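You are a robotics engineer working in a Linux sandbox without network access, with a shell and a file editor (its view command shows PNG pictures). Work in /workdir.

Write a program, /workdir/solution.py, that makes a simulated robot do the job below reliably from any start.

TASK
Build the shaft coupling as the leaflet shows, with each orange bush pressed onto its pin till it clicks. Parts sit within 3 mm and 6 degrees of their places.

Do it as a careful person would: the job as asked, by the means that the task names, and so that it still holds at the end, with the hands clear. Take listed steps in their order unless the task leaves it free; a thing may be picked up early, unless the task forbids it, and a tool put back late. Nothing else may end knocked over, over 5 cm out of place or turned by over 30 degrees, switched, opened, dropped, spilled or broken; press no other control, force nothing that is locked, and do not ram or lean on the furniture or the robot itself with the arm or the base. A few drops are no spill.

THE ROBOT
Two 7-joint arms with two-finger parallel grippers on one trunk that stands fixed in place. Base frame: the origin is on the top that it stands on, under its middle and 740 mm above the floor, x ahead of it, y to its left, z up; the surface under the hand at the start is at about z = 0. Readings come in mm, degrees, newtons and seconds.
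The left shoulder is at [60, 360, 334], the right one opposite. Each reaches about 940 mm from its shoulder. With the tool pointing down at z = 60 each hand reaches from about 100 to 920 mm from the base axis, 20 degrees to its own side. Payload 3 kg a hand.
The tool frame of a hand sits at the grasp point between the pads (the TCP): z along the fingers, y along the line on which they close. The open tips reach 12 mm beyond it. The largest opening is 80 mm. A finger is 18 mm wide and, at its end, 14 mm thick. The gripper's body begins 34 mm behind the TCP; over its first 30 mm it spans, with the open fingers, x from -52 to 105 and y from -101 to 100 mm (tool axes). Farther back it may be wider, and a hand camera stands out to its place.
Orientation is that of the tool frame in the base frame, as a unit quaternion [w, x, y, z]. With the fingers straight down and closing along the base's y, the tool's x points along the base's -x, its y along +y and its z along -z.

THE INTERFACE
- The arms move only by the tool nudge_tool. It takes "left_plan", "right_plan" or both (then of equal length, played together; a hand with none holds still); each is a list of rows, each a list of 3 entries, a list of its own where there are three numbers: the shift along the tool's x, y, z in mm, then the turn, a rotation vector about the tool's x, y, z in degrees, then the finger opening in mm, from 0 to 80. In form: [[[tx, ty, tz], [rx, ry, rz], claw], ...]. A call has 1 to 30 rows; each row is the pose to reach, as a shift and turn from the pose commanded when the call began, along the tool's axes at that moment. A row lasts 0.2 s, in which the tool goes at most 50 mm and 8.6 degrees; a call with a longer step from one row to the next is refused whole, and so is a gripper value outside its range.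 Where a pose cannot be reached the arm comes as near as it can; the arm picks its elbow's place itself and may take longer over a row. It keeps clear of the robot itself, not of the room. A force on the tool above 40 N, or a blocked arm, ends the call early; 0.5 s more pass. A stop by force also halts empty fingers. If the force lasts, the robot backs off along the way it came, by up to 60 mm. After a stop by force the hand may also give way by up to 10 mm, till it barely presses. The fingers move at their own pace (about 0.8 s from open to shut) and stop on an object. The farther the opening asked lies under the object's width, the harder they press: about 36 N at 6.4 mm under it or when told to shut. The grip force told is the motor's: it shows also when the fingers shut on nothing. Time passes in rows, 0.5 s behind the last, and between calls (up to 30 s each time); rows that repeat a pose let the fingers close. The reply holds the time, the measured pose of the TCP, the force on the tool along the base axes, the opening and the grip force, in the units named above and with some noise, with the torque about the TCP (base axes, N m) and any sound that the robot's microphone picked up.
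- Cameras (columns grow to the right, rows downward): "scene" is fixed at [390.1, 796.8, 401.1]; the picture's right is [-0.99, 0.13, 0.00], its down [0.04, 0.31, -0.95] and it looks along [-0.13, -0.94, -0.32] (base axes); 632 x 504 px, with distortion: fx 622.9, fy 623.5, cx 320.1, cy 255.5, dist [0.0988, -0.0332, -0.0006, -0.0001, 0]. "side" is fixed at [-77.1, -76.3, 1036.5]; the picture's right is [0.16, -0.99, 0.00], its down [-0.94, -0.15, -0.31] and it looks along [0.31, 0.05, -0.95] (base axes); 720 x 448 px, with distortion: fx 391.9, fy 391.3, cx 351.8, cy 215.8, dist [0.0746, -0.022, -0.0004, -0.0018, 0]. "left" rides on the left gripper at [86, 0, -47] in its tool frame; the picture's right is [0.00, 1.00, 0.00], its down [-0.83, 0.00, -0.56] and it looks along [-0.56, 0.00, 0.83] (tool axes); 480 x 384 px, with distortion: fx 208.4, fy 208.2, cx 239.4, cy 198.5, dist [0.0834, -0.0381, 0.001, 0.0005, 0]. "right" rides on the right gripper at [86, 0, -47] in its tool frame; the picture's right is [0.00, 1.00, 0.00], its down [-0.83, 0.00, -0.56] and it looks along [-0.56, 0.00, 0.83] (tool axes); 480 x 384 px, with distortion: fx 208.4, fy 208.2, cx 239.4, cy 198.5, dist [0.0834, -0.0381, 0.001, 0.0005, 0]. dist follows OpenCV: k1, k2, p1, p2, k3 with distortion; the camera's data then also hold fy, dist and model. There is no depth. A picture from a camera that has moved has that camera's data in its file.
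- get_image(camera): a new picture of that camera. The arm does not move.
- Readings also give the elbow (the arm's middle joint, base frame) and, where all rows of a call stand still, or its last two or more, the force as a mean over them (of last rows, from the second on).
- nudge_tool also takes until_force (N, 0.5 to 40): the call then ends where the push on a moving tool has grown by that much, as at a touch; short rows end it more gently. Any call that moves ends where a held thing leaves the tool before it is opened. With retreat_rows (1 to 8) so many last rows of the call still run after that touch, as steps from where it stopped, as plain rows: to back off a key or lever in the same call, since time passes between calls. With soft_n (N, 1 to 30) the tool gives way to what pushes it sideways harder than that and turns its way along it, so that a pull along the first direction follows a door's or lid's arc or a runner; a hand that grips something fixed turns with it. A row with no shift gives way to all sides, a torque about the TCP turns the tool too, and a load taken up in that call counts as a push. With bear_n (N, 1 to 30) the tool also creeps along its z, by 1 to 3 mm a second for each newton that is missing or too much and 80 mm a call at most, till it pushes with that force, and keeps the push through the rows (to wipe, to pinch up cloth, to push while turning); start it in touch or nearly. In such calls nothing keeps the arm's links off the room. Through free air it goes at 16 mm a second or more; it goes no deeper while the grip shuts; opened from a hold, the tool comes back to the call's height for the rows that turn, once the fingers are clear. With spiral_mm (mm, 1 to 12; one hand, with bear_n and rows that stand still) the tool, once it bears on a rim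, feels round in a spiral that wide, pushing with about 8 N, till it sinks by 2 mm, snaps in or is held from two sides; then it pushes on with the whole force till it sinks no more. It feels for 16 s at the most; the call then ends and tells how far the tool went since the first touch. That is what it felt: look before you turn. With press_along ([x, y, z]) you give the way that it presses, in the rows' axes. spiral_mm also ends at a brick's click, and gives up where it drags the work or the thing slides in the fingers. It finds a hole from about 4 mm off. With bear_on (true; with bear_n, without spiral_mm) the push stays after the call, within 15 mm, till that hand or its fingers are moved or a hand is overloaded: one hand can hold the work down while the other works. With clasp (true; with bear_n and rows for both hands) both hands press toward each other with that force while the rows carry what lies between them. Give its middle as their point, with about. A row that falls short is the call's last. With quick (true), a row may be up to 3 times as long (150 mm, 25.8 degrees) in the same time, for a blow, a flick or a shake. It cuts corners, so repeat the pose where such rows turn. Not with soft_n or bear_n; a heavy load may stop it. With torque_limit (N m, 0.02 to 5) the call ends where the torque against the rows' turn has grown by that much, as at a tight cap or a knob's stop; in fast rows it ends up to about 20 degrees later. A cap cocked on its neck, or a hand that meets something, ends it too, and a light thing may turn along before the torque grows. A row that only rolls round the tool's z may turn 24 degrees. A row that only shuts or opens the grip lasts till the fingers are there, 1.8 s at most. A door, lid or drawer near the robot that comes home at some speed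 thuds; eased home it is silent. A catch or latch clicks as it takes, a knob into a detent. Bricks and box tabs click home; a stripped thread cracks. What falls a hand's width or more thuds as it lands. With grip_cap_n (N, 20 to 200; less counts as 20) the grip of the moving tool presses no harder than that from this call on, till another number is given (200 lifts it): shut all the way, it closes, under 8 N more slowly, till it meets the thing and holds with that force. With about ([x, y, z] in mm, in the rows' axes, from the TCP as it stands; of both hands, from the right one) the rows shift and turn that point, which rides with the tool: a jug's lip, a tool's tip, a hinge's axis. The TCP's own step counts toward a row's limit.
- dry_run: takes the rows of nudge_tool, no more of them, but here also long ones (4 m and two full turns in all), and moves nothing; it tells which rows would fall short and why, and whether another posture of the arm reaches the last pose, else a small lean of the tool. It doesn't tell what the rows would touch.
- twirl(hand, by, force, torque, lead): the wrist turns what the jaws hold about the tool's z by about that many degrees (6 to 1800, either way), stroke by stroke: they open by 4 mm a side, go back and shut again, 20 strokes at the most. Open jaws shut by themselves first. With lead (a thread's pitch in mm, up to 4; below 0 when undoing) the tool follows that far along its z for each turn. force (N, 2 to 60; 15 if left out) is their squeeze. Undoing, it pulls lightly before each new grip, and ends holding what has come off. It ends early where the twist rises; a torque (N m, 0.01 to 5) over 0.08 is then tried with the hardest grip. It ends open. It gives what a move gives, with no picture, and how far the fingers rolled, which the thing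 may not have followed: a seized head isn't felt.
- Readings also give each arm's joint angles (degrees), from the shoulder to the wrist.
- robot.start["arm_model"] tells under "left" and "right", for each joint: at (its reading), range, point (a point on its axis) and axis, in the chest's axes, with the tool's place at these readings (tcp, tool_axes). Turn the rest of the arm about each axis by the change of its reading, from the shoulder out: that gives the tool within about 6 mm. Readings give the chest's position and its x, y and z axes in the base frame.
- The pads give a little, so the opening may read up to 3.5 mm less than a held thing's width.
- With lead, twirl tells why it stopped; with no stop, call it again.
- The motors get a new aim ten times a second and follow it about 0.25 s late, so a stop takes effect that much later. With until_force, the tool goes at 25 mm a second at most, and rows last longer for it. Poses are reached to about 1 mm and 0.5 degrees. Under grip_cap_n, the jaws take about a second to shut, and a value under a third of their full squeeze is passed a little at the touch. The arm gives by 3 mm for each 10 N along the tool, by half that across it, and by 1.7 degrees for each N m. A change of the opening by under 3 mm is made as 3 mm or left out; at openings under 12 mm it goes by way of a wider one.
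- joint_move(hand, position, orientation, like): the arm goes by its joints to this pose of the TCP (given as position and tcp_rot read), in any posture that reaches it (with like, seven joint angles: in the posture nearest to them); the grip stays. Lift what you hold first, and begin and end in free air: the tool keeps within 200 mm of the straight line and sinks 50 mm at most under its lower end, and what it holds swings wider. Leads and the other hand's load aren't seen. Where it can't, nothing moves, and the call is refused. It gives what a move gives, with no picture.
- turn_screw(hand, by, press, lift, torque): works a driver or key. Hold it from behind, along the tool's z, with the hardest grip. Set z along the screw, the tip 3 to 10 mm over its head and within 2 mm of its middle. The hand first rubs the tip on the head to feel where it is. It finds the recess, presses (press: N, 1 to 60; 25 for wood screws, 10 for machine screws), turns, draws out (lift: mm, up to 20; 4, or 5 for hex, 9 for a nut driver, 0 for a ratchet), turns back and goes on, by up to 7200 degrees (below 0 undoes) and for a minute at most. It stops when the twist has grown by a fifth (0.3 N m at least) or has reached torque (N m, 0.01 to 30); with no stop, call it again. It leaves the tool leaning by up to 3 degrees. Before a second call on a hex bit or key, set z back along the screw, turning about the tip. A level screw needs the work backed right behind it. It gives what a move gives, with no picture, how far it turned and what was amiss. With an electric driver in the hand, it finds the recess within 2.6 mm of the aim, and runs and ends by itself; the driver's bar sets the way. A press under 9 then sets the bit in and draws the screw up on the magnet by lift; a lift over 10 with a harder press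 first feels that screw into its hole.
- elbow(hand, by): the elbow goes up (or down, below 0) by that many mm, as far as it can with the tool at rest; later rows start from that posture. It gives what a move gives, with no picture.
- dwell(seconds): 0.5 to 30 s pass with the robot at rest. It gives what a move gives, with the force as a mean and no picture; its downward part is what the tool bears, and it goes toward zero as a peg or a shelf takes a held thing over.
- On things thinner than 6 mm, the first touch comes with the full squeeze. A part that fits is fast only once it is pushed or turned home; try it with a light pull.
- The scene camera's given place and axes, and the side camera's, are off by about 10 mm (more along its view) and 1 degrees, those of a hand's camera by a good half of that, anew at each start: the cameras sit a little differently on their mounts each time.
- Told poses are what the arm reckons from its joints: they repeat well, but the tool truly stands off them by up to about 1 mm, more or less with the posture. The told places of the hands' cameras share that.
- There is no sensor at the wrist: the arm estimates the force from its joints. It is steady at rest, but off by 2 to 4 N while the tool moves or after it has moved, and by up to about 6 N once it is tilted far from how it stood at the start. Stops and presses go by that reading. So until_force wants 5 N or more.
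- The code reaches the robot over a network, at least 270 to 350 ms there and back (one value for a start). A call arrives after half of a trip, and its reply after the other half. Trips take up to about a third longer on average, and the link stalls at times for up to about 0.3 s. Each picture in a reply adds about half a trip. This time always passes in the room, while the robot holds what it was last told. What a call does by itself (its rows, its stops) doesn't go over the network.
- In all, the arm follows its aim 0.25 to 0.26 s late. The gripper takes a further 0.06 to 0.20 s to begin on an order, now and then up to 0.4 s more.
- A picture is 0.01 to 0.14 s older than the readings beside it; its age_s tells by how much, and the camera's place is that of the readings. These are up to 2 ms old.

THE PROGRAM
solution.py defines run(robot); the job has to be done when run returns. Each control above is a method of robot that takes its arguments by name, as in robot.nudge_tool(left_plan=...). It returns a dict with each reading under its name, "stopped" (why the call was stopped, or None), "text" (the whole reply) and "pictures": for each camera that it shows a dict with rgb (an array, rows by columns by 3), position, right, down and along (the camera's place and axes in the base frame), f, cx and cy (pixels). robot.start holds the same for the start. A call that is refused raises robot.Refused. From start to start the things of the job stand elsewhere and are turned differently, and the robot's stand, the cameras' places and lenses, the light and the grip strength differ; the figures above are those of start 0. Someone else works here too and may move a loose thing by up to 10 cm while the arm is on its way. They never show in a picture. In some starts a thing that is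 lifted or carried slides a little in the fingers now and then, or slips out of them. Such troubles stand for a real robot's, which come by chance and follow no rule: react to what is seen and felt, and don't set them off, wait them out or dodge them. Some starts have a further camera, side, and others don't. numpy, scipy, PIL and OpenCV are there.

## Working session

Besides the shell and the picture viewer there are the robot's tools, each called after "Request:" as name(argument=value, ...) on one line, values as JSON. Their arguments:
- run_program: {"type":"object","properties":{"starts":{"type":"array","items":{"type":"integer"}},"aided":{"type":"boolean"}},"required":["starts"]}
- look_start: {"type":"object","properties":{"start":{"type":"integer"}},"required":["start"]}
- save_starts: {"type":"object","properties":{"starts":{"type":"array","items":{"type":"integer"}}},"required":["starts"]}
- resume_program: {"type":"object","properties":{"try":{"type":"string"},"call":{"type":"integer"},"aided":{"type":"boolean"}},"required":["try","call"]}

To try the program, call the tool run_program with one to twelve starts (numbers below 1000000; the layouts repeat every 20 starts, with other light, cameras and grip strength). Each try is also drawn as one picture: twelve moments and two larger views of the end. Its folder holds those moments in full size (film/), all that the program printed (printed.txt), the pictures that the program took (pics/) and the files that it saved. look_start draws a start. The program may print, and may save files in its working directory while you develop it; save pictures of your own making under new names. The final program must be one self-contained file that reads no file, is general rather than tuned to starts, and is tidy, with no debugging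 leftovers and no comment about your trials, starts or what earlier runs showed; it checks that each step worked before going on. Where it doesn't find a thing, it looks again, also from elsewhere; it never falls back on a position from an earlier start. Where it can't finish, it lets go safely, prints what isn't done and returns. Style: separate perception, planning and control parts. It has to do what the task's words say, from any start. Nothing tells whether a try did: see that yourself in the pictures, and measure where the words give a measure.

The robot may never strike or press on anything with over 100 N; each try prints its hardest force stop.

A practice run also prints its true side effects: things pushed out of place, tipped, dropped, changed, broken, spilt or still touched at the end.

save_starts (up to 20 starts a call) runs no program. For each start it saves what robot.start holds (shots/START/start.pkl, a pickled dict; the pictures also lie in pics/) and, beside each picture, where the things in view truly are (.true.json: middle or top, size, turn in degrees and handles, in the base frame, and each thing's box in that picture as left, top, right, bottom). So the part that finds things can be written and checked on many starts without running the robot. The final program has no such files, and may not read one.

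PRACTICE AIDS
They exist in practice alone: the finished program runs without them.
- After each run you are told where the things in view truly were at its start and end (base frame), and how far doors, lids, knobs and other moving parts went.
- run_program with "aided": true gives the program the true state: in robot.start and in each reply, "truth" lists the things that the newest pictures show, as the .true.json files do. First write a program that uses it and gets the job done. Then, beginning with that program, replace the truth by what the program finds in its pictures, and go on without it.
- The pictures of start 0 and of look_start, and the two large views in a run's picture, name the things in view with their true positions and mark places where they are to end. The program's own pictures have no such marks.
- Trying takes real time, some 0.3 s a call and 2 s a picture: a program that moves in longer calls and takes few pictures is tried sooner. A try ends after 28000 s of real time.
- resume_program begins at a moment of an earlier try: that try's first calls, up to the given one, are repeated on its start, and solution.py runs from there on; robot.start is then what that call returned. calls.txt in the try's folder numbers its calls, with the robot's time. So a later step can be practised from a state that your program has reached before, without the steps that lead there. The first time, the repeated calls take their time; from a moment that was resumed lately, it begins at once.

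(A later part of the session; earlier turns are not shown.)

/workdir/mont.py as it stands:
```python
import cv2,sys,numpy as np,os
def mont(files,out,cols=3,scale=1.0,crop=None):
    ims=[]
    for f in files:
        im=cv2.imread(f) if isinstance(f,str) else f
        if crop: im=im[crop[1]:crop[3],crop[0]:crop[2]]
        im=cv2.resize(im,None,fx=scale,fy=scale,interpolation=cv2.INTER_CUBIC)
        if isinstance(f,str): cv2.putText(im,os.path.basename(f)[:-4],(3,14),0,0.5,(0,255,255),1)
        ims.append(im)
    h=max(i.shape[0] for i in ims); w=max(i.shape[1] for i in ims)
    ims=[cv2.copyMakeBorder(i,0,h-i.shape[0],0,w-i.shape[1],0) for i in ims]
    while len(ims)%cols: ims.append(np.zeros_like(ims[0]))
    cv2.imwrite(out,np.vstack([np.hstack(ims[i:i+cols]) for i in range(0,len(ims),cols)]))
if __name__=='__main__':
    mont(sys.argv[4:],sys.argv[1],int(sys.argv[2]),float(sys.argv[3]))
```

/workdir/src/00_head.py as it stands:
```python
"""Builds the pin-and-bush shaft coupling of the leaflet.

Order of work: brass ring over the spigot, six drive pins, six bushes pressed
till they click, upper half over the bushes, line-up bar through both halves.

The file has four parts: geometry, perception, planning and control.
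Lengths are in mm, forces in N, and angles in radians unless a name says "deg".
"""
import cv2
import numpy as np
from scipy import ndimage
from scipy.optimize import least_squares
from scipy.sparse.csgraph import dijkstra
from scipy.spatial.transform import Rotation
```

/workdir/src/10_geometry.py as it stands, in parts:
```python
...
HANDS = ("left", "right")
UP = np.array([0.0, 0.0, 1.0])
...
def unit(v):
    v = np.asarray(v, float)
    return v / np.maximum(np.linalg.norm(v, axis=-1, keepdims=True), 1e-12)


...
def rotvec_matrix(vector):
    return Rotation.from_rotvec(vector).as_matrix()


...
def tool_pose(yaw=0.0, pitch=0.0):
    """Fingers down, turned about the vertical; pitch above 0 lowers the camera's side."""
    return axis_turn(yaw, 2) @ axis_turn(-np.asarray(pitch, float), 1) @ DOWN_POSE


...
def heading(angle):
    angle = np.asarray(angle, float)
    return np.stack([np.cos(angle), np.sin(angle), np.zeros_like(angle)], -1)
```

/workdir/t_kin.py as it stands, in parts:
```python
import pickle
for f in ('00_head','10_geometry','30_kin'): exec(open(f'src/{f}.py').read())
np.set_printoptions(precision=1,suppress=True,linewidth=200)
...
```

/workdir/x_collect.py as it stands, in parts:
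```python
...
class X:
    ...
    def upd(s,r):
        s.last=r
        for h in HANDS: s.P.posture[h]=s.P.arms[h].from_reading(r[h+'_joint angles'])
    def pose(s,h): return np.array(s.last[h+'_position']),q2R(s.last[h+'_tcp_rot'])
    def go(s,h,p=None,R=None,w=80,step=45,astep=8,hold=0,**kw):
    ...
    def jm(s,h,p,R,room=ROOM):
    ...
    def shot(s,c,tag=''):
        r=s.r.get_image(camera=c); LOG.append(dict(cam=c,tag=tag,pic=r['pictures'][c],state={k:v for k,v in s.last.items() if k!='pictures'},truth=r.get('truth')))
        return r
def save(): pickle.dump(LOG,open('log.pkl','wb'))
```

View /workdir/v/a.png

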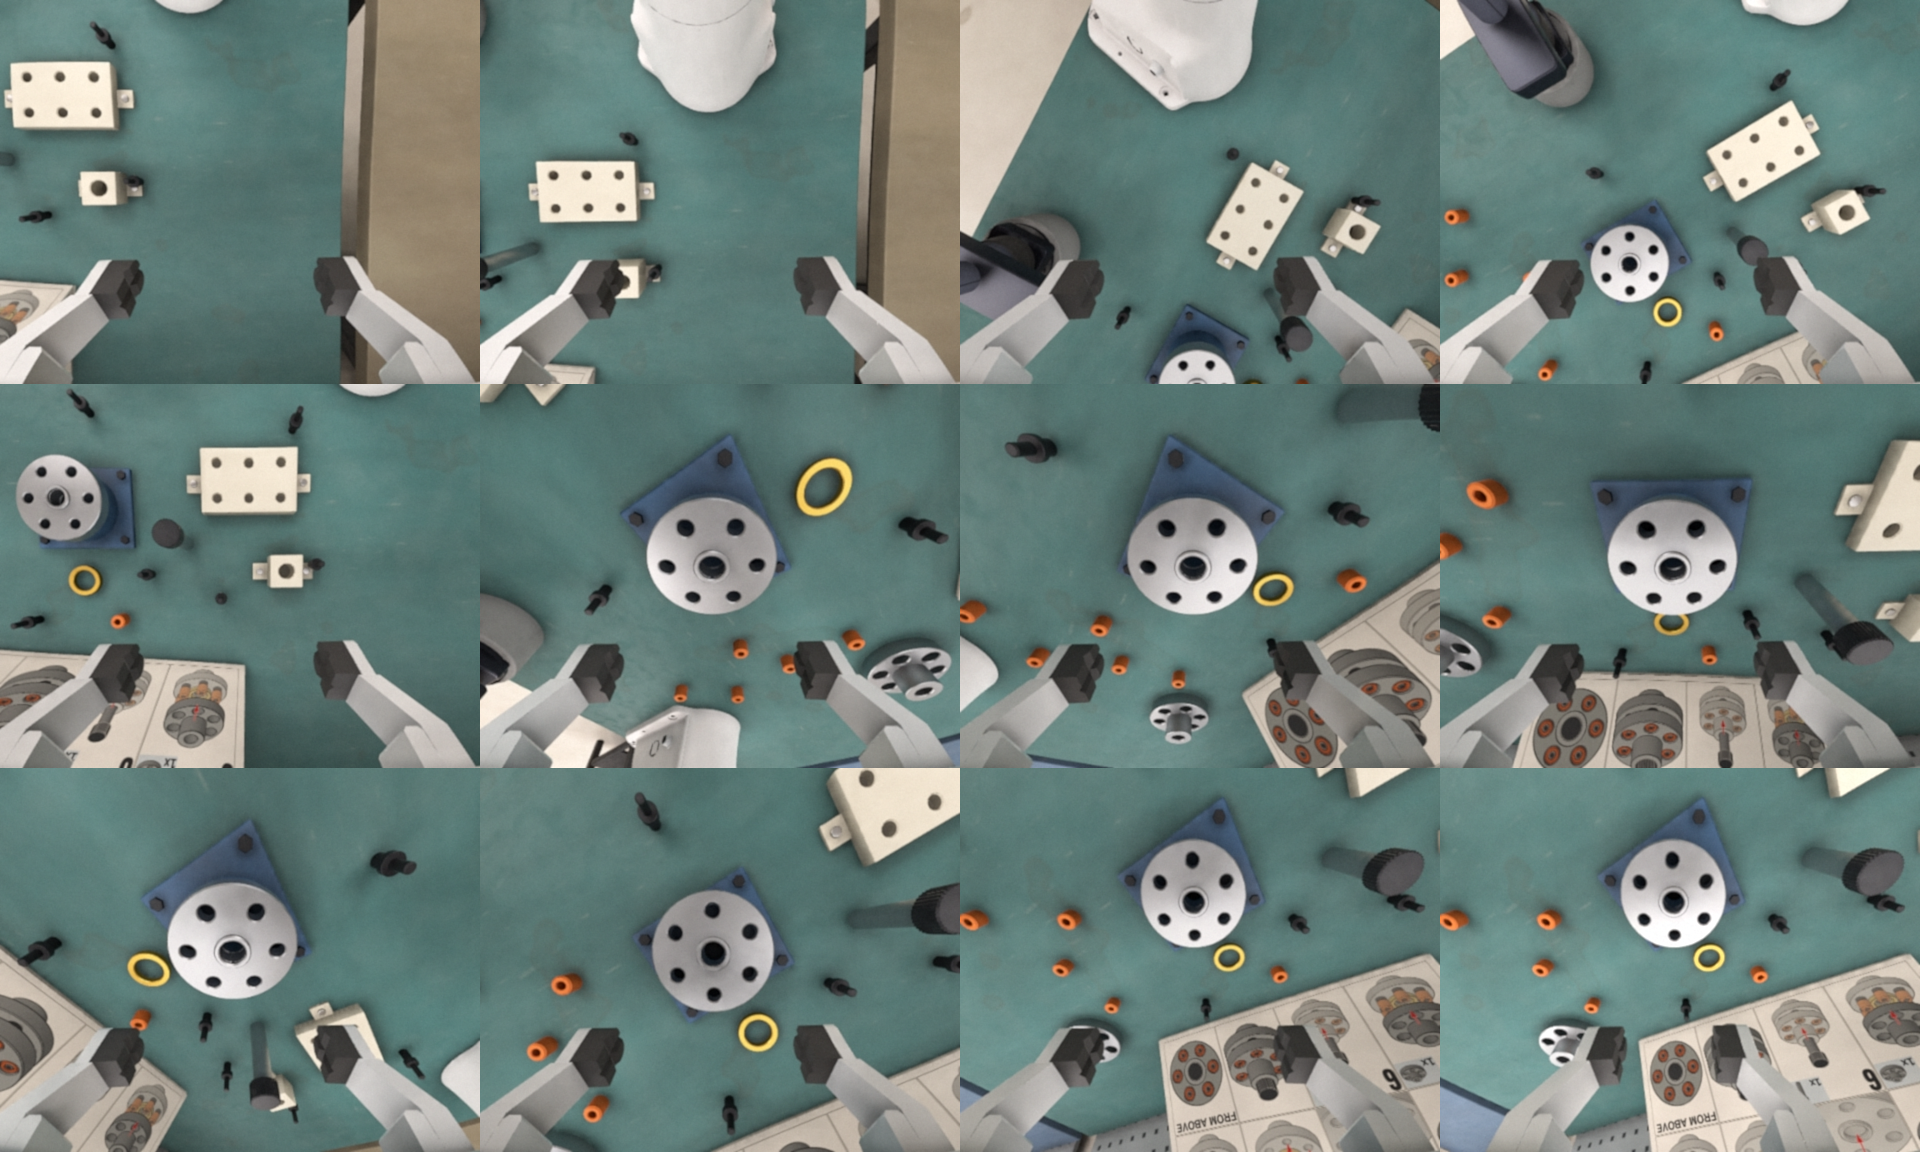

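```bash
cd /workdir; cat > t_cal.py <<'E'
import pickle,sys
for f in ('00_head','10_geometry'): exec(open(f'src/{f}.py').read())
np.set_printoptions(precision=2,suppress=True,linewidth=200)
L=pickle.load(open(sys.argv[1],'rb'))
def q2R(q): return Rotation.from_quat([q[1],q[2],q[3],q[0]]).as_matrix()
M0=Rotation.from_euler('xyz',[-34.22,0,90],degrees=True).as_matrix(); m0=np.array([86.1,0.2,-47.35])
def proj(p,R,C,P):
    c=(P-C)@R; x=c[...,0]/c[...,2]; y=c[...,1]/c[...,2]; k1,k2,p1,p2,k3=p['dist']; r2=x*x+y*y; d=1+k1*r2+k2*r2*r2
    return np.stack([p['f']*(x*d+2*p1*x*y+p2*(r2+2*x*x))+p['cx'],p['fy']*(y*d+p1*(r2+2*y*y)+2*p2*x*y)+p['cy']],-1)
def base(l,mode):
    p=l['pic'];h=l['cam']
    if mode=='cam': return np.stack([p['right'],p['down'],p['along']],1),p['position']
    R=q2R(l['state'][h+'_tcp_rot']); return R@M0,l['state'][h+'_position']+R@m0
def cam(l,mode,x):
    R,C=base(l,mode); return R@rotvec_matrix(x[3:6]/100),C+R@x[:3]
def holes(l):
    g=cv2.cvtColor(l['pic']['rgb'],cv2.COLOR_RGB2GRAY)
    R,C=base(l,'cam'); T=[t for t in l['truth'] if t['name'].startswith('lower')][0]
    c=np.array([*T['centre'][:2],50]); m=np.zeros(g.shape,np.uint8); cv2.fillPoly(m,[proj(l['pic'],R,C,c+50*heading(np.linspace(0,6.28,40))).astype(np.int32)],1)
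    n,lab,st,cen=cv2.connectedComponentsWithStats((g<0.5*np.median(g[m>0])).astype(np.uint8))
    out=[]
    for k in range(6):
        uv=proj(l['pic'],R,C,c+36*heading(np.radians(T['yaw']+60*k))); ok=(st[:,4]>40)&(st[:,4]<700)
        out.append(cen[ok][np.argmin(np.linalg.norm(cen[ok]-uv,axis=1))])
    return np.array(out),c,np.radians(T['yaw'])
A=np.linspace(0,2*np.pi,24,endpoint=False); A2=np.linspace(0,2*np.pi,72,endpoint=False)
def model(y):
    c=np.array([y[0],y[1],y[2]])
    H=(c+y[4]*heading(y[3]+np.arange(6)*np.pi/3))[:,None]+y[5]*heading(A)
    O=c+[0,0,y[7]]+y[6]*heading(A2)
    return np.vstack([H.reshape(-1,3),O]),np.vstack([np.tile(heading(A),(6,1)),-heading(A2)])
def edges(l,R,C,y,k):
    P,N=model(y); uv=proj(l['pic'],R,C,P); t=proj(l['pic'],R,C,P+0.1*np.cross(UP,N))-uv; n=unit(np.stack([t[:,1],-t[:,0]],1)); n*=np.sign(((proj(l['pic'],R,C,P+0.1*N)-uv)*n).sum(1))[:,None]
    g=l['pic']['rgb'].astype(np.float32).mean(2); s=np.arange(-k,k+.01,.25)
    pr=ndimage.map_coordinates(g,[uv[:,1,None]+n[:,1,None]*s,uv[:,0,None]+n[:,0,None]*s],order=1)
    d=ndimage.gaussian_filter1d(pr,2.5,axis=1,order=1); i=np.clip(d.argmax(1),1,len(s)-2); r=np.arange(len(i))
    a,b,c=d[r,i-1],d[r,i],d[r,i+1]; o=s[i]+.25*np.clip(.5*(a-c)/(a-2*b+c-1e-9),-1,1)
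    return uv+n*o[:,None],n
for h in HANDS:
  V=[l for l in L if l['cam']==h and l['tag']=='cal']
  for mode in ('cam','tool'):
    H=[holes(l) for l in V]; c,yaw=H[0][1:]
    f=lambda z:np.concatenate([(proj(l['pic'],*cam(l,mode,z[:6]),np.array([z[6],z[7],50])+36*heading(z[8]+np.arange(6)*np.pi/3))-hh[0]).ravel() for l,hh in zip(V,H)])
    z=least_squares(f,np.r_[np.zeros(6),c[:2],yaw]).x
    z=np.r_[z[:6],z[6],z[7],50,z[8],36,6.6,49.5,0]
    for k in (4,3,2):
        E=[edges(l,*cam(l,mode,z[:6]),z[6:],k) for l in V]
        f=lambda z:np.concatenate([((proj(l['pic'],*cam(l,mode,z[:6]),model(z[6:])[0])-e)*n).sum(1) for l,(e,n) in zip(V,E)])
        z=least_squares(f,z,loss='soft_l1',f_scale=.3).x
    r=f(z).reshape(len(V),-1)
    print(h,mode,'mount',z[:6],'flange',z[6:],'rms holes',r[:,:144].std(1),'rim',r[:,144:].std(1))
    for l,(e,n) in zip(V,E):
        g=lambda d:((proj(l['pic'],*cam(l,mode,z[:6]),model(z[6:])[0]+d)-e)*n).sum(1)
        s=least_squares(g,np.zeros(3),loss='soft_l1',f_scale=.3); print('    shift',s.x,'%.2f'%s.fun.std(),end='')
    print()
E
python3 t_cal.py runs/004_start0/log.pkl
```

```text
left cam mount [3.46 9.23 0.44 1.6  1.62 0.32] flange [280.35 -39.21  49.76  -1.56  34.65   6.04  49.26  -0.03] rms holes [0.29 0.28 0.31 0.33 0.26 0.23] rim [0.27 0.34 0.32 0.37 0.18 0.25]
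    shift [ 0.1  -0.09 -0.08] 0.25    shift [-0.03 -0.04 -0.18] 0.29    shift [-0.1   0.03  0.2 ] 0.31    shift [0.03 0.07 0.13] 0.33    shift [-0.04 -0.1  -0.34] 0.21    shift [-0.18  0.07  0.52] 0.22
left tool mount [ 5.81  8.89  0.65  1.61 -0.22  2.57] flange [280.02 -39.64  49.33  -1.59  34.67   6.04  49.27   0.04] rms holes [0.29 0.3  0.32 0.39 0.22 0.22] rim [0.28 0.36 0.33 0.31 0.18 0.26]
    shift [-0.09 -0.04  0.17] 0.26    shift [ 0.06  0.1  -0.12] 0.29    shift [0.06 0.06 0.05] 0.31    shift [ 0.03 -0.18  0.08] 0.34    shift [ 0.01 -0.02 -0.34] 0.20    shift [-0.13  0.1   0.49] 0.22
right cam mount [ 6.53 -1.23 -0.45  1.37  0.19 -0.3 ] flange [279.46 -40.07  49.04  -1.57  34.51   6.25  49.01   0.04] rms holes [0.28 0.32 0.35 0.19 0.33 0.28] rim [0.44 0.34 0.36 0.25 0.22 0.25]
    shift [-0.09  0.09  0.21] 0.34    shift [0.   0.05 0.1 ] 0.32    shift [ 0.01 -0.01 -0.  ] 0.35    shift [-0.01  0.05 -0.16] 0.22    shift [ 0.04  0.03 -0.4 ] 0.30    shift [-0.13 -0.06  0.38] 0.26
right tool mount [ 6.45 -0.89 -0.26  1.33  0.14 -0.11] flange [279.96 -40.48  49.2   -1.58  34.46   6.24  48.92   0.05] rms holes [0.29 0.36 0.41 0.19 0.34 0.29] rim [0.44 0.38 0.39 0.31 0.21 0.26]
    shift [-0.03  0.21  0.31] 0.34    shift [-0.1  -0.05 -0.11] 0.35    shift [0.19 0.09 0.11] 0.33    shift [-0.06 -0.14  0.07] 0.22    shift [ 0.07  0.01 -0.49] 0.30    shift [-0.15 -0.08  0.44] 0.27
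```

```bash
cd /workdir; cat > x2.py <<'E'
def run(robot):
    x=X(robot); rad=np.radians; np.set_printoptions(precision=2,suppress=True,linewidth=200)
    for h in HANDS:
        p,R=x.pose(h); x.go(h,[min(p[0],520),p[1],max(p[2],345)])
    h='right'
    x.jm('left',[260,640,330],tool_pose(rad(55)))
    def rel(tag):
        r=x.shot(h,tag); p=r['pictures'][h]; P,R=x.pose(h); C=np.stack([p['right'],p['down'],p['along']],1)
        print('   ',tag,'tool',P,'cam',p['position'],'rel',R.T@(p['position']-P),Rotation.from_matrix(R.T@C).as_euler('xyz',degrees=True))
    x.jm(h,[280,-40,140],tool_pose(rad(30))); rel('a')
    for i in range(2): x.upd(robot.dwell(seconds=0.5)); rel('dwell')
    for yaw in (-40,0,60,100):
        x.go(h,[280,-40,140],tool_pose(rad(yaw)),astep=20); rel('cal'); x.upd(robot.dwell(seconds=0.5)); rel('dwell')
    x.go(h,[280,-40,100],tool_pose(rad(30)),astep=8); rel('cal')
    print('small steps')
    for d in ([0,0,0],[0,0,0],[.3,0,0],[.3,0,0],[.3,0,0],[0,.3,0],[0,.3,0],[0,.3,0],[-.3,-.3,0],[-.3,-.3,0],[-.3,-.3,0],[0,0,.5],[0,0,-.5]):
        P,R=x.pose(h); r=robot.nudge_tool(right_plan=[[[float(v) for v in R.T@d],[0,0,0],80]]); x.upd(r); print(d,x.pose(h)[0],x.pose(h)[0]-P,r['right_wrist_force'])
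    print('touch')
    x.go(h,[280,-40,80],tool_pose(rad(0)),w=44,hold=3)
    x.go(h,[280,-40,55],w=44,until_force=6,step=3); x.upd(robot.dwell(seconds=0.5)); print(x.last['right_position'],x.last['right_wrist_force'])
    for i in range(3):
        r=robot.nudge_tool(right_plan=[[[0,0,1],[0,0,0],44]]*4); x.upd(r); print(r['right_position'],r['right_wrist_force'])
    x.go(h,[280,-40,150],w=44)
    x.go(h,[350,-150,150],w=44); x.go(h,[350,-150,25],w=44)
    x.go(h,[350,-150,5],w=44,until_force=6,step=3); x.upd(robot.dwell(seconds=0.5)); print(x.last['right_position'],x.last['right_wrist_force'])
    x.go(h,[350,-150,100],w=60)
    for name,p,z,w in (('pin',[437,-115],36,40),('bush',[363,-240],16,40),('ring',[381,-46],14,62),('upper',[410,-331],38,62)):
        R=tool_pose(rad(0))
        x.go(h,[p[0],p[1],z+90],R,w=w); x.shot(h,name+' hover')
        x.go(h,[p[0],p[1],z+40],R,w=w); x.shot(h,name+' hover')
        x.go(h,[p[0],p[1],z],R,w=w,step=15); x.shot(h,name+' at')
        x.go(h,w=0,hold=1); x.shot(h,name+' shut')
        x.go(h,[p[0],p[1],z+50],R,w=0,step=15,hold=3); x.shot(h,name+' up')
        x.go(h,[p[0],p[1],z+5],R,w=0,step=15); x.go(h,[p[0],p[1],z-5],R,w=0,until_force=6,step=3)
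        x.go(h,w=w,hold=1)
        x.go(h,[p[0],p[1],z+90],R,w=w)
    save()
E
cat src/00_head.py src/10_geometry.py src/3[0-3]*.py x_collect.py x2.py > solution.py
```

```text
(no output)
```

Request:
run_program(starts=[0])

```text
start 0: the program ran to its end; ended at 137 s after 108 calls; force stops 2, the hardest at 40 N; side effects: none; picture: runs/005_start0/film.png
truly, at the start (base frame, mm): brass distance ring middle [381.0, -46.0, 4.0], turned -140.0 degrees; drive pin middle [361.0, 282.0, 24.0], turned -99.0 degrees; drive pin middle [408.0, 150.0, 20.0], turned 140.0 degrees; drive pin middle [151.0, -27.0, 20.0], turned -126.0 degrees; drive pin middle [437.0, -115.0, 20.0], turned 49.0 degrees; drive pin middle [373.0, 46.0, 20.0], turned -40.0 degrees; drive pin middle [173.0, 252.0, 20.0], turned -96.0 degrees; upper coupling half middle [410.0, -331.0, 22.0], turned 99.0 degrees; line-up bar middle [328.0, 99.0, 47.0], turned 53.0 degrees; orange bush middle [105.0, -228.0, 9.0], turned -23.0 degrees; orange bush middle [363.0, -240.0, 9.0], turned 167.0 degrees; orange bush middle [277.0, -246.0, 9.0], turned -78.0 degrees; orange bush middle [440.0, 3.0, 9.0], turned -106.0 degrees; orange bush middle [179.0, -278.0, 9.0], turned -89.0 degrees; orange bush middle [234.0, -184.0, 9.0], turned 179.0 degrees; leaflet middle [589.0, -35.0, 133.0], turned -95.0 degrees
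truly, at the end (base frame, mm): brass distance ring middle [381.0, -45.0, 4.0], turned -140.0 degrees; drive pin middle [361.0, 282.0, 24.0], turned -99.0 degrees; drive pin middle [408.0, 150.0, 20.0], turned 140.0 degrees; drive pin middle [151.0, -27.0, 20.0], turned -126.0 degrees; drive pin middle [445.0, -150.0, 9.0], turned 12.0 degrees; drive pin middle [373.0, 46.0, 20.0], turned -40.0 degrees; drive pin middle [173.0, 252.0, 20.0], turned -96.0 degrees; upper coupling half middle [411.0, -330.0, 22.0], turned 100.0 degrees; line-up bar middle [328.0, 99.0, 47.0], turned 53.0 degrees; orange bush middle [105.0, -228.0, 9.0], turned -23.0 degrees; orange bush middle [364.0, -239.0, 9.0], turned 167.0 degrees; orange bush middle [277.0, -246.0, 9.0], turned -78.0 degrees; orange bush middle [440.0, 3.0, 9.0], turned -106.0 degrees; orange bush middle [179.0, -278.0, 9.0], turned -89.0 degrees; orange bush middle [234.0, -184.0, 9.0], turned 179.0 degrees; lower coupling half middle [280.0, -40.0, 31.0], turned -90.0 degrees
the hardest at 40 N']
r go [381. -46.  64.] -> [380.8, -46.0, 64.0] F [0.4, 0.7, 0.5] w 40.7 36.0 t 110.3  ['stops so far: 2, the hardest at 40 N']
r go [381. -46.  19.] -> [381.5, -46.2, 19.2] F [0.5, -0.1, 0.2] w 40.7 35.5 t 112.6  ['stops so far: 2, the hardest at 40 N']
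r go [381. -46.   9.] -> [381.1, -45.9, 13.8] F [0.2, 2.0, -0.9] w 40.7 35.6 t 114.3 stopped in row 4 (right hand): the force on the tool changed by as much as was asked; the commanded pose now lies on the row's line, as far along as the tool got ['stops so far: 2, the hardest at 40 N', "stopped in row 4 (right hand): the force on the tool changed by as much as was asked; the commanded pose now lies on the row's line, as far along as the tool got"]
r go [381.1 -45.9  13.8] -> [381.1, -45.8, 13.7] F [-0.1, 1.9, -0.5] w 61.7 0.0 t 115.9  ['stops so far: 2, the hardest at 40 N']
r go [381. -46. 104.] -> [381.1, -46.3, 104.5] F [0.3, 1.3, -0.6] w 61.7 0.0 t 117.5  ['stops so far: 2, the hardest at 40 N']
r go [ 410. -331.  128.] -> [409.9, -330.4, 129.0] F [1.8, 1.2, -1.2] w 61.7 0.1 t 120.6  ['stops so far: 2, the hardest at 40 N']
r go [ 410. -331.   78.] -> [410.0, -330.6, 77.9] F [-0.1, -0.1, 1.7] w 61.7 0.0 t 122.4  ['stops so far: 2, the hardest at 40 N']
r go [ 410. -331.   38.] -> [410.0, -331.4, 37.9] F [-0.4, 0.6, -0.2] w 61.7 0.0 t 125.0  ['stops so far: 2, the hardest at 40 N']
r go [ 410.  -331.4   37.9] -> [409.5, -331.1, 37.7] F [-1.3, 1.3, -0.3] w 41.3 36.0 t 127.2  ['stops so far: 2, the hardest at 40 N']
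r go [ 410. -331.   88.] -> [409.7, -331.3, 88.5] F [1.1, 1.5, -2.1] w 41.3 35.8 t 129.9  ['stops so far: 2, the hardest at 40 N']
r go [ 410. -331.   43.] -> [410.8, -330.3, 42.8] F [-0.4, -0.7, -3.5] w 41.3 35.8 t 132.0  ['stops so far: 2, the hardest at 40 N']
r go [ 410. -331.   33.] -> [410.1, -330.6, 37.8] F [-0.2, -0.9, -2.4] w 41.3 36.1 t 133.5 stopped in row 4 (right hand): the force on the tool changed by as much as was asked; the commanded pose now lies on the row's line, as far along as the tool got ['stops so far: 2, the hardest at 40 N', "stopped in row 4 (right hand): the force on the tool changed by as much as was asked; the commanded pose now lies on the row's line, as far along as the tool got"]
r go [ 410.1 -330.6   37.8] -> [410.2, -330.8, 37.8] F [-0.1, -1.2, 0.1] w 62.3 0.1 t 135.2  ['stops so far: 2, the hardest at 40 N']
r go [ 410. -331.  128.] -> [410.3, -330.8, 127.6] F [1.9, 0.3, 0.4] w 62.3 0.0 t 137.3  ['stops so far: 2, the hardest at 40 N']
```

```bash
cd /workdir; sed -n '4,200p' runs/005_start0/printed.txt | cut -c1-200 | head -62
```

```text
r jm [280. -40. 140.] err [0.7 0.3 0.4] q [ 37  -5  19 158   4  26  23] qerr 3.1 dq 37 dt 2.6 plan 0.01  []
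    a tool [280.7 -39.7 140.4] cam [206.  -82.1 188.1] rel [ 86.01   0.59 -47.49] [-34.15  -0.09  89.99]
    dwell tool [280.7 -39.7 140.4] cam [206.  -82.1 188.1] rel [ 86.03   0.5  -47.45] [-34.18   0.02  89.99]
    dwell tool [280.7 -39.7 140.4] cam [206.  -82.1 188.1] rel [ 86.03   0.5  -47.45] [-34.18   0.02  89.99]
r go [280. -40. 140.] -> [279.7, -40.4, 139.6] F [-1.1, 0.0, 0.6] w 80.0 0.1 t 14.1  []
    cal tool [279.7 -40.4 139.6] cam [213.4  14.9 187.3] rel [ 86.55  -0.29 -47.3 ] [-34.3    0.03  89.82]
    dwell tool [279.6 -40.3 139.6] cam [213.3  14.9 187.2] rel [ 86.4    0.05 -47.36] [-34.18  -0.03  90.03]
r go [280. -40. 140.] -> [279.8, -40.2, 139.5] F [0.5, -0.6, 0.4] w 80.0 0.0 t 17.6  []
    cal tool [279.8 -40.2 139.5] cam [193.4 -39.3 187. ] rel [ 86.49   0.79 -47.33] [-34.2   -0.06  90.1 ]
    dwell tool [279.8 -40.2 139.4] cam [193.4 -39.2 187. ] rel [ 86.5    0.71 -47.43] [-34.19  -0.05  90.03]
r go [280. -40. 140.] -> [280.0, -40.2, 140.2] F [1.4, -0.6, -0.5] w 80.0 0.1 t 21.5  []
    cal tool [280.  -40.2 140.2] cam [ 236.5 -114.1  187.6] rel [ 85.66   1.29 -47.55] [-34.2    0.07  90.39]
    dwell tool [280.  -40.2 140.1] cam [ 236.4 -114.1  187.6] rel [ 85.67   0.85 -47.73] [-34.15  -0.03  90.04]
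r go [280. -40. 140.] -> [280.0, -40.1, 140.1] F [1.8, 1.2, 0.2] w 80.0 0.1 t 25.2  []
    cal tool [280.  -40.1 140.1] cam [ 294.7 -124.3  187.4] rel [ 85.32   0.85 -47.56] [-34.2   -0.01  90.36]
    dwell tool [280.1 -40.2 140.1] cam [ 294.6 -124.4  187.4] rel [ 85.23   0.36 -47.67] [-34.12   0.07  90.04]
r go [280. -40. 100.] -> [279.9, -40.3, 99.7] F [2.0, -0.5, -0.1] w 80.0 0.1 t 30.1  []
    cal tool [279.9 -40.3  99.7] cam [205.2 -82.1 147.3] rel [ 85.74   0.31 -47.35] [-34.33   0.03  89.74]
small steps
[0, 0, 0] [280.  -40.1 100. ] [0.1 0.2 0.3] [1.8, -0.4, 0.0]
[0, 0, 0] [280.  -40.1 100. ] [0. 0. 0.] [1.9, -0.3, -0.2]
[0.3, 0, 0] [280.  -40.1 100. ] [0. 0. 0.] [1.8, -0.4, 0.0]
[0.3, 0, 0] [280.  -40.1 100. ] [0. 0. 0.] [2.0, -0.3, 0.1]
[0.3, 0, 0] [281.2 -40.2  99.9] [ 1.2 -0.1 -0.1] [1.7, -0.8, -0.1]
[0, 0.3, 0] [281.1 -39.   99.9] [-0.1  1.2  0. ] [1.5, -0.5, -0.3]
[0, 0.3, 0] [281.2 -39.   99.9] [0.1 0.  0. ] [1.5, -0.4, -0.3]
[0, 0.3, 0] [281.2 -39.   99.9] [0. 0. 0.] [1.6, -0.4, -0.4]
[-0.3, -0.3, 0] [281.2 -39.   99.9] [0. 0. 0.] [1.6, -0.6, -0.5]
[-0.3, -0.3, 0] [280.3 -39.1 101.1] [-0.9 -0.1  1.2] [1.4, -0.6, -0.2]
[-0.3, -0.3, 0] [280.3 -39.1 101. ] [ 0.   0.  -0.1] [1.3, -0.6, -0.4]
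[0, 0, 0.5] [280.3 -39.1 101. ] [0. 0. 0.] [1.5, -0.7, -0.3]
[0, 0, -0.5] [280.3 -39.1 101. ] [0. 0. 0.] [1.2, -0.5, -0.2]
touch
r go [280. -40.  80.] -> [279.4, -40.2, 79.1] F [0.7, 0.4, -0.7] w 44.0 0.0 t 46.2  []
r go [280. -40.  55.] -> [280.1, -40.1, 62.2] F [1.4, 0.1, 0.4] w 44.0 0.0 t 48.7 stopped in row 8 (right hand): the force on the tool passed its limit at 40 N (the readings are from after the stop); 
[280.1, -40.1, 62.1] [1.3, 0.0, 0.5]
[280.1, -40.1, 62.0] [0.5, -0.2, 2.7]
[280.2, -40.0, 62.0] [1.0, -0.2, 0.2]
[280.1, -39.8, 62.0] [-0.1, -0.1, 3.4]
r go [280. -40. 150.] -> [279.1, -40.6, 148.8] F [0.0, 0.8, -0.6] w 44.0 0.1 t 56.6  ['stops so far: 2, the hardest at 40 N']
r go [ 350. -150.  150.] -> [350.3, -149.5, 150.6] F [-1.2, -1.1, 1.6] w 44.0 0.1 t 58.2  ['stops so far: 2, the hardest at 40 N']
r go [ 350. -150.   25.] -> [349.5, -149.3, 24.7] F [-0.6, -0.5, 1.8] w 44.0 0.1 t 60.4  ['stops so far: 2, the hardest at 40 N']
r go [ 350. -150.    5.] -> [349.6, -150.1, 12.0] F [2.3, 1.3, 2.3] w 44.0 0.0 t 62.7 stopped in row 7 (right hand): the force on the tool changed by as much as was asked; the commanded pose now lies 
[349.6, -150.1, 12.0] [1.9, 1.3, 2.4]
r go [ 350. -150.  100.] -> [350.9, -151.1, 100.6] F [0.5, 0.8, 0.1] w 60.0 0.1 t 65.3  ['stops so far: 2, the hardest at 40 N']
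r go [ 437. -115.  126.] -> [436.5, -114.6, 125.1] F [1.5, -0.1, 0.6] w 40.0 0.0 t 66.7  ['stops so far: 2, the hardest at 40 N']
r go [ 437. -115.   76.] -> [436.9, -115.2, 75.8] F [1.4, 0.2, -0.6] w 40.0 0.2 t 68.5  ['stops so far: 2, the hardest at 40 N']
r go [ 437. -115.   36.] -> [437.8, -115.4, 36.1] F [0.6, -0.2, 0.2] w 40.0 0.1 t 70.5  ['stops so far: 2, the hardest at 40 N']
r go [ 437.8 -115.4   36.1] -> [437.4, -115.2, 36.0] F [0.6, -0.1, 0.2] w 7.1 36.0 t 72.5  ['stops so far: 2, the hardest at 40 N']
r go [ 437. -115.   86.] -> [437.8, -114.3, 86.7] F [-0.4, -0.4, -0.6] w 0.0 27.6 t 74.8 stopped in row 7 (right hand): the held thing left the tool; the commanded pose is now the measured one ['stops
r go [ 437. -115.   41.] -> [436.2, -114.7, 40.9] F [1.5, 0.1, 0.3] w 0.0 28.1 t 76.9  ['stops so far: 2, the hardest at 40 N']
r go [ 437. -115.   31.] -> [437.3, -115.4, 30.6] F [1.0, 1.9, 1.5] w 0.0 28.9 t 78.7  ['stops so far: 2, the hardest at 40 N']
r go [ 437.3 -115.4   30.6] -> [437.3, -115.4, 30.7] F [1.2, 1.1, 2.0] w 40.0 0.0 t 80.5  ['stops so far: 2, the hardest at 40 N']
r go [ 437. -115.  126.] -> [438.0, -114.5, 125.7] F [-1.2, 0.4, -0.6] w 40.0 0.1 t 82.8  ['stops so far: 2, the hardest at 40 N']
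r go [ 363. -240.  106.] -> [362.4, -239.8, 106.4] F [0.9, 1.4, -1.8] w 40.0 0.1 t 84.4  ['stops so far: 2, the hardest at 40 N']
r go [ 363. -240.   56.] -> [363.8, -240.1, 55.6] F [0.7, 0.8, 0.9] w 40.0 0.0 t 86.3  ['stops so far: 2, the hardest at 40 N']
r go [ 363. -240.   16.] -> [362.4, -239.9, 16.2] F [0.5, 0.9, 1.9] w 40.0 0.0 t 88.2  ['stops so far: 2, the hardest at 40 N']
r go [ 362.4 -239.9   16.2] -> [362.4, -240.0, 16.5] F [0.6, 0.8, 2.1] w 17.8 36.1 t 90.3  ['stops so far: 2, the hardest at 40 N']
r go [ 363. -240.   66.] -> [362.8, -239.7, 65.5] F [-1.0, 1.8, -0.7] w 17.8 36.3 t 93.1  ['stops so far: 2, the hardest at 40 N']
r go [ 363. -240.   21.] -> [363.3, -239.6, 21.0] F [-0.4, 0.5, 0.6] w 17.8 35.9 t 95.1  ['stops so far: 2, the hardest at 40 N']
r go [ 363. -240.   11.] -> [363.1, -239.9, 16.6] F [-0.3, 0.4, 0.7] w 17.9 36.3 t 96.8 stopped in row 4 (right hand): the force on the tool changed by as much as was asked; the commanded pose now lie
r go [ 363.1 -239.9   16.6] -> [363.0, -239.8, 16.6] F [-0.3, 0.4, 0.6] w 39.9 0.0 t 98.4  ['stops so far: 2, the hardest at 40 N']
```

```bash
cd /workdir; sed -n '66,70p' runs/005_start0/printed.txt | cut -c1-420; grep -m1 "passed its limit" runs/005_start0/printed.txt | cut -c100-500; python3 - <<'E'
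import pickle,cv2,numpy as np
from mont import mont
L=pickle.load(open('runs/005_start0/log.pkl','rb'))
ims=[]
for l in L:
    if l['tag'].split()[-1] in('at','shut','up'):
        im=l['pic']['rgb'][170:384,120:360,::-1].copy(); cv2.putText(im,l['tag'],(5,12),0,0.4,(0,255,255),1); ims.append(im)
mont(ims,'v/a.png',6,1.3)
E
```

```text
r go [ 363. -240.  106.] -> [362.9, -241.4, 105.8] F [-0.8, 1.2, -0.9] w 39.9 0.0 t 99.6  ['stops so far: 2, the hardest at 40 N']
r go [381. -46. 104.] -> [380.3, -45.0, 103.1] F [-1.1, -0.2, -0.2] w 61.9 0.0 t 101.5  ['stops so far: 2, the hardest at 40 N']
r go [381. -46.  54.] -> [381.2, -45.8, 54.2] F [0.9, 1.0, -0.8] w 61.9 0.1 t 103.1  ['stops so far: 2, the hardest at 40 N']
r go [381. -46.  14.] -> [380.8, -46.4, 13.3] F [0.1, 0.6, -1.3] w 61.9 0.2 t 105.0  ['stops so far: 2, the hardest at 40 N']
r go [380.8 -46.4  13.3] -> [380.8, -46.2, 13.5] F [-0.1, 0.4, -1.6] w 40.7 36.2 t 107.6  ['stops so far: 2, the hardest at 40 N']
(right hand): the force on the tool passed its limit at 40 N (the readings are from after the stop); the commanded pose is now the measured one ['stops so far: 1, the hardest at 40 N', 'stopped in row 8 (right hand): the force on the tool passed its limit at 40 N (the readings are from after the stop); the commanded pose is now the measured one']
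```

View /workdir/v/a.png

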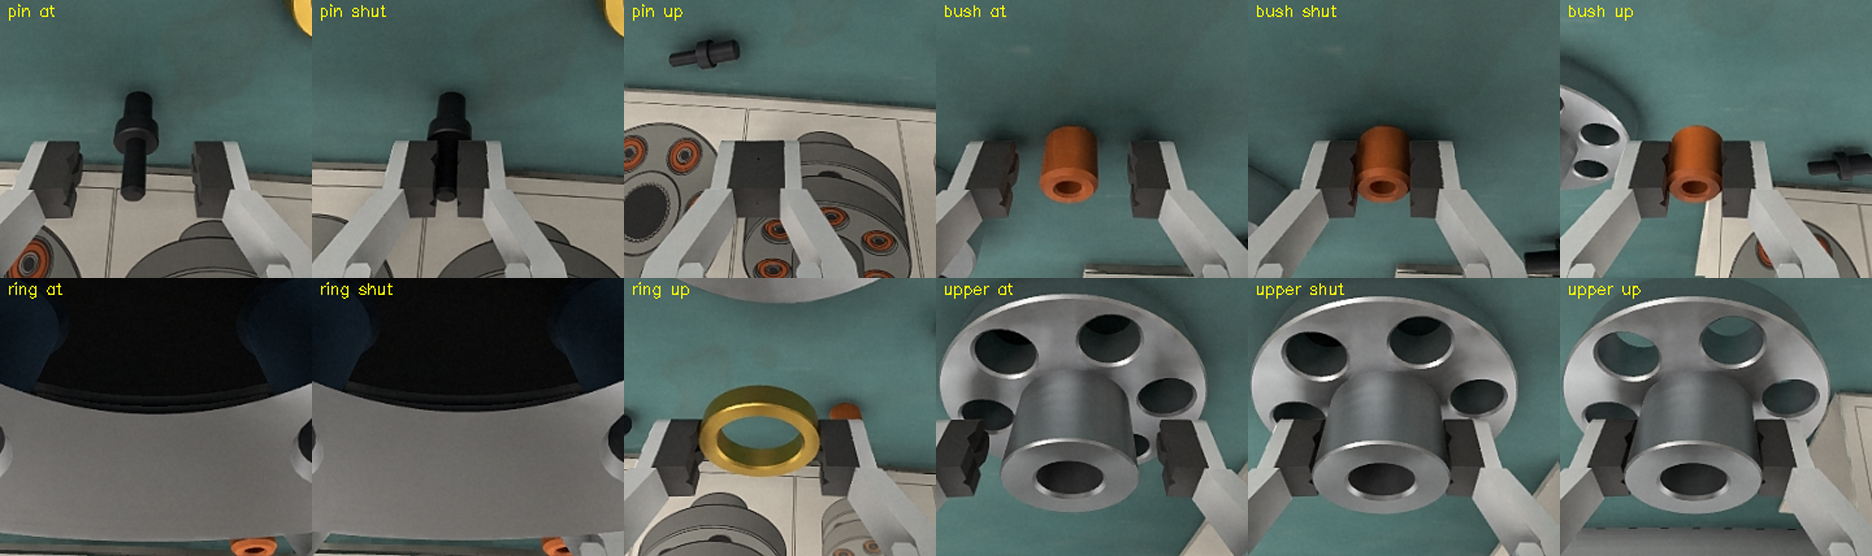

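```bash
cd /workdir; cat > x3.py <<'E'
def run(robot):
    x=X(robot); rad=np.radians; np.set_printoptions(precision=1,suppress=True,linewidth=200)
    for h in HANDS:
        p,R=x.pose(h); x.go(h,[min(p[0],520),p[1],max(p[2],345)])
    h='right'
    x.jm('left',[260,640,330],tool_pose(rad(55)))
    R=tool_pose(rad(30)); aim=np.array([280,-40,140.]); x.jm(h,aim,R); a0=aim.copy()
    out=[]
    def mv(d,n=1,hold=0,**kw):
        nonlocal aim
        d=np.array(d,float); rows=[[[float(v) for v in R.T@d*k/n],[0,0,0],80] for k in range(1,n+1)]; rows+=rows[-1:]*hold
        r=robot.nudge_tool(right_plan=rows,**kw); x.upd(r); aim=aim+d
        out.append((aim.copy(),x.pose(h)[0],r['right_joint angles'],x.pose(h)[1]))
        return x.pose(h)[0]-aim
    def show(E): print(' '.join('(%.1f %.1f %.1f)'%tuple(e) for e in E))
    print('A x'); show([mv([.2,0,0])+aim-a0 for i in range(20)])
    print('A -x'); show([mv([-.2,0,0])+aim-a0 for i in range(12)])
    print('A y'); show([mv([0,.2,0])+aim-a0 for i in range(14)])
    print('A z'); show([mv([0,0,-.5])+aim-a0 for i in range(14)])
    print('C up/down'); show([mv([0,0,10*s],2) for i in range(4) for s in (1,-1)])
    print('C slow'); show([mv([0,0,10*s],8) for i in range(3) for s in (1,-1)])
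    print('C x'); show([mv([4*s,0,0]) for i in range(4) for s in (1,-1)])
    print('descent'); show([mv([0,0,-4],2) for i in range(10)])
    rng=np.random.default_rng(0)
    print('B'); show([mv(rng.uniform(-8,8,3)*[1,1,.3],2) for i in range(16)])
    print('hold'); show([mv(rng.uniform(-8,8,3)*[1,1,.3],2,6) for i in range(8)])
    print('soft'); show([mv(rng.uniform(-8,8,3)*[1,1,.3],2,2,soft_n=30) for i in range(6)])
    pickle.dump(out,open('out.pkl','wb'))
E
cat src/00_head.py src/10_geometry.py src/3[0-3]*.py x_collect.py x3.py > solution.py
```

```text
(no output)
```

Request:
run_program(starts=[1])

```text
start 1: the program ran to its end; ended at 173 s after 126 calls; force stops 0; side effects: none; picture: runs/006_start1/film.png
truly, at the start (base frame, mm): brass distance ring middle [489.0, -12.0, 4.0], turned -47.0 degrees; drive pin middle [432.0, -18.0, 20.0], turned -9.0 degrees; drive pin middle [442.0, 161.0, 20.0], turned 118.0 degrees; drive pin middle [441.0, 77.0, 20.0], turned -122.0 degrees; drive pin middle [582.0, 373.0, 20.0], turned -63.0 degrees; drive pin middle [511.0, 146.0, 20.0], turned -176.0 degrees; drive pin middle [405.0, 271.0, 20.0], turned 82.0 degrees; upper coupling half middle [442.0, -311.0, 22.0], turned -144.0 degrees; line-up bar middle [361.0, 166.0, 47.0], turned 19.0 degrees; orange bush middle [360.0, -176.0, 9.0], turned -102.0 degrees; orange bush middle [235.0, 153.0, 9.0], turned 47.0 degrees; orange bush middle [242.0, -84.0, 9.0], turned 55.0 degrees; orange bush middle [136.0, 41.0, 9.0], turned -52.0 degrees; orange bush middle [217.0, 27.0, 9.0], turned 122.0 degrees; orange bush middle [283.0, -78.0, 9.0], turned -111.0 degrees; leaflet middle [646.0, 96.0, 133.0], turned -89.0 degrees
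truly, at the end (base frame, mm): brass distance ring middle [489.0, -12.0, 4.0], turned -47.0 degrees; drive pin middle [432.0, -18.0, 20.0], turned -9.0 degrees; drive pin middle [442.0, 161.0, 20.0], turned 118.0 degrees; drive pin middle [441.0, 77.0, 20.0], turned -122.0 degrees; drive pin middle [582.0, 373.0, 20.0], turned -63.0 degrees; drive pin middle [511.0, 146.0, 20.0], turned -176.0 degrees; drive pin middle [405.0, 271.0, 20.0], turned 82.0 degrees; upper coupling half middle [442.0, -311.0, 22.0], turned -144.0 degrees; line-up bar middle [361.0, 166.0, 47.0], turned 19.0 degrees; orange bush middle [360.0, -176.0, 9.0], turned -102.0 degrees; orange bush middle [235.0, 153.0, 9.0], turned 47.0 degrees; orange bush middle [242.0, -84.0, 9.0], turned 55.0 degrees; orange bush middle [136.0, 41.0, 9.0], turned -52.0 degrees; orange bush middle [217.0, 27.0, 9.0], turned 122.0 degrees; orange bush middle [283.0, -78.0, 9.0], turned -111.0 degrees; lower coupling half middle [330.0, 60.0, 31.0], turned -90.0 degrees
l go [520.  328.5 345. ] -> [519.5, 328.4, 344.8] F [0.1, 0.2, 0.0] w 80.0 0.0 t 0.9  []
r go [ 520. -172.  345.] -> [519.6, -171.8, 344.8] F [0.2, 0.3, 0.0] w 80.0 0.1 t 2.4  []
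l jm [260. 640. 330.] err [ 0.  -0.1 -0.3] q [ 50 -37   4 154   3  63  -3] qerr 1.1 dq 52 dt 2.7 plan 0.01  []
r jm [280. -40. 140.] err [ 0.  -0.3  0.8] q [ 37  -5  19 158   4  26  23] qerr 4.2 dq 36 dt 2.0 plan 0.01  []
A x
(-0.1 -0.2 0.5) (-0.1 -0.2 0.5) (1.0 -0.1 0.3) (0.9 -0.1 0.3) (0.9 -0.1 0.3) (0.9 -0.1 0.3) (1.9 -0.3 0.2) (1.9 -0.2 0.2) (1.9 -0.2 0.2) (1.9 -0.2 0.2) (1.9 -0.2 0.2) (2.8 -0.3 0.4) (2.8 -0.2 0.4) (2.8 -0.3 0.4) (2.8 -0.2 0.4) (3.5 0.5 0.1) (3.4 0.6 0.2) (3.4 0.6 0.2) (4.6 0.4 0.2) (4.5 0.4 0.2)
A -x
(4.5 0.4 0.2) (4.5 0.4 0.3) (3.5 0.5 0.2) (3.5 0.5 0.2) (3.5 0.5 0.2) (3.5 0.5 0.2) (3.5 0.5 0.2) (2.5 0.4 0.4) (2.5 0.4 0.4) (2.5 0.4 0.4) (2.5 0.4 0.4) (1.6 0.6 0.3)
A y
(1.6 0.5 0.2) (1.6 0.5 0.2) (1.6 0.6 0.2) (1.6 0.5 0.2) (1.5 1.6 0.0) (1.5 1.5 0.0) (1.6 1.6 0.0) (1.5 1.6 0.0) (1.4 2.4 0.0) (1.5 2.1 0.0) (1.5 2.1 0.0) (1.5 2.9 0.0) (1.6 2.7 0.1) (1.6 2.7 0.1)
A z
(2.0 2.9 -0.7) (2.0 2.9 -0.6) (1.4 2.8 -1.7) (1.5 2.8 -1.5) (1.6 2.9 -2.7) (1.7 2.9 -2.6) (1.5 2.9 -3.6) (1.5 2.9 -3.5) (1.8 2.9 -4.8) (1.8 2.9 -4.8) (1.7 2.9 -5.9) (1.7 2.9 -5.9) (1.6 2.7 -6.8) (1.6 2.7 -6.8)
C up/down
(-0.2 0.5 -0.2) (-0.1 0.7 0.2) (0.0 0.5 0.0) (-0.2 0.9 -0.3) (-0.2 0.5 -0.3) (-0.3 0.8 0.3) (0.0 0.4 0.1) (-0.1 0.9 -0.1)
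C slow
(-0.6 0.4 -0.1) (0.0 0.6 -0.1) (-0.2 0.2 0.0) (-0.1 0.5 0.2) (-0.1 0.4 -0.4) (-0.4 0.1 0.4)
C x
(0.8 -0.0 0.4) (-0.4 -0.0 0.3) (-0.3 -0.1 0.2) (-0.2 -0.1 0.0) (0.2 0.3 0.2) (-0.2 0.2 0.1) (-0.3 0.5 0.1) (0.0 0.1 -0.2)
descent
(0.1 0.2 0.1) (0.0 0.2 -0.1) (-0.1 0.4 0.3) (-0.3 0.3 -0.2) (-0.1 0.4 -0.2) (-0.2 0.3 0.2) (-0.3 0.7 0.2) (-0.2 0.6 0.0) (0.1 0.4 -0.2) (-0.2 0.6 0.1)
B
(-0.1 0.8 0.1) (0.1 0.6 0.1) (0.0 0.3 -0.1) (0.3 0.7 0.1) (0.8 0.3 0.5) (0.4 0.7 -0.1) (-0.0 0.6 -0.2) (-0.1 0.1 -0.3) (-0.1 0.7 -0.3) (-0.5 0.3 -0.2) (-0.3 0.3 0.2) (-0.1 0.6 0.1) (0.2 0.8 0.0) (0.4 0.6 -0.2) (0.2 0.3 -0.1) (0.0 0.9 -0.6)
hold
(0.2 0.5 -0.1) (0.1 0.5 -0.1) (0.4 0.5 -0.1) (-0.3 0.3 0.1) (-0.1 0.6 -0.2) (-0.5 1.1 -0.2) (0.2 0.6 -0.5) (-0.0 -0.1 -0.1)
soft
(0.1 0.3 0.1) (-0.1 0.3 -0.2) (-0.1 0.9 -0.1) (-0.0 0.5 -0.1) (-0.0 0.4 0.6) (-0.2 0.5 0.1)
```

```bash
cd /workdir; sed -n '4,13p' runs/006_start1/printed.txt
```

```text
r jm [280. -40. 140.] err [ 0.  -0.3  0.8] q [ 37  -5  19 158   4  26  23] qerr 4.2 dq 36 dt 2.0 plan 0.01  []
A x
(-0.1 -0.2 0.5) (-0.1 -0.2 0.5) (1.0 -0.1 0.3) (0.9 -0.1 0.3) (0.9 -0.1 0.3) (0.9 -0.1 0.3) (1.9 -0.3 0.2) (1.9 -0.2 0.2) (1.9 -0.2 0.2) (1.9 -0.2 0.2) (1.9 -0.2 0.2) (2.8 -0.3 0.4) (2.8 -0.2 0.4) (2.8 -0.3 0.4) (2.8 -0.2 0.4) (3.5 0.5 0.1) (3.4 0.6 0.2) (3.4 0.6 0.2) (4.6 0.4 0.2) (4.5 0.4 0.2)
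A -x
(4.5 0.4 0.2) (4.5 0.4 0.3) (3.5 0.5 0.2) (3.5 0.5 0.2) (3.5 0.5 0.2) (3.5 0.5 0.2) (3.5 0.5 0.2) (2.5 0.4 0.4) (2.5 0.4 0.4) (2.5 0.4 0.4) (2.5 0.4 0.4) (1.6 0.6 0.3)
A y
(1.6 0.5 0.2) (1.6 0.5 0.2) (1.6 0.6 0.2) (1.6 0.5 0.2) (1.5 1.6 0.0) (1.5 1.5 0.0) (1.6 1.6 0.0) (1.5 1.6 0.0) (1.4 2.4 0.0) (1.5 2.1 0.0) (1.5 2.1 0.0) (1.5 2.9 0.0) (1.6 2.7 0.1) (1.6 2.7 0.1)
A z
(2.0 2.9 -0.7) (2.0 2.9 -0.6) (1.4 2.8 -1.7) (1.5 2.8 -1.5) (1.6 2.9 -2.7) (1.7 2.9 -2.6) (1.5 2.9 -3.6) (1.5 2.9 -3.5) (1.8 2.9 -4.8) (1.8 2.9 -4.8) (1.7 2.9 -5.9) (1.7 2.9 -5.9) (1.6 2.7 -6.8) (1.6 2.7 -6.8)
C up/down
```

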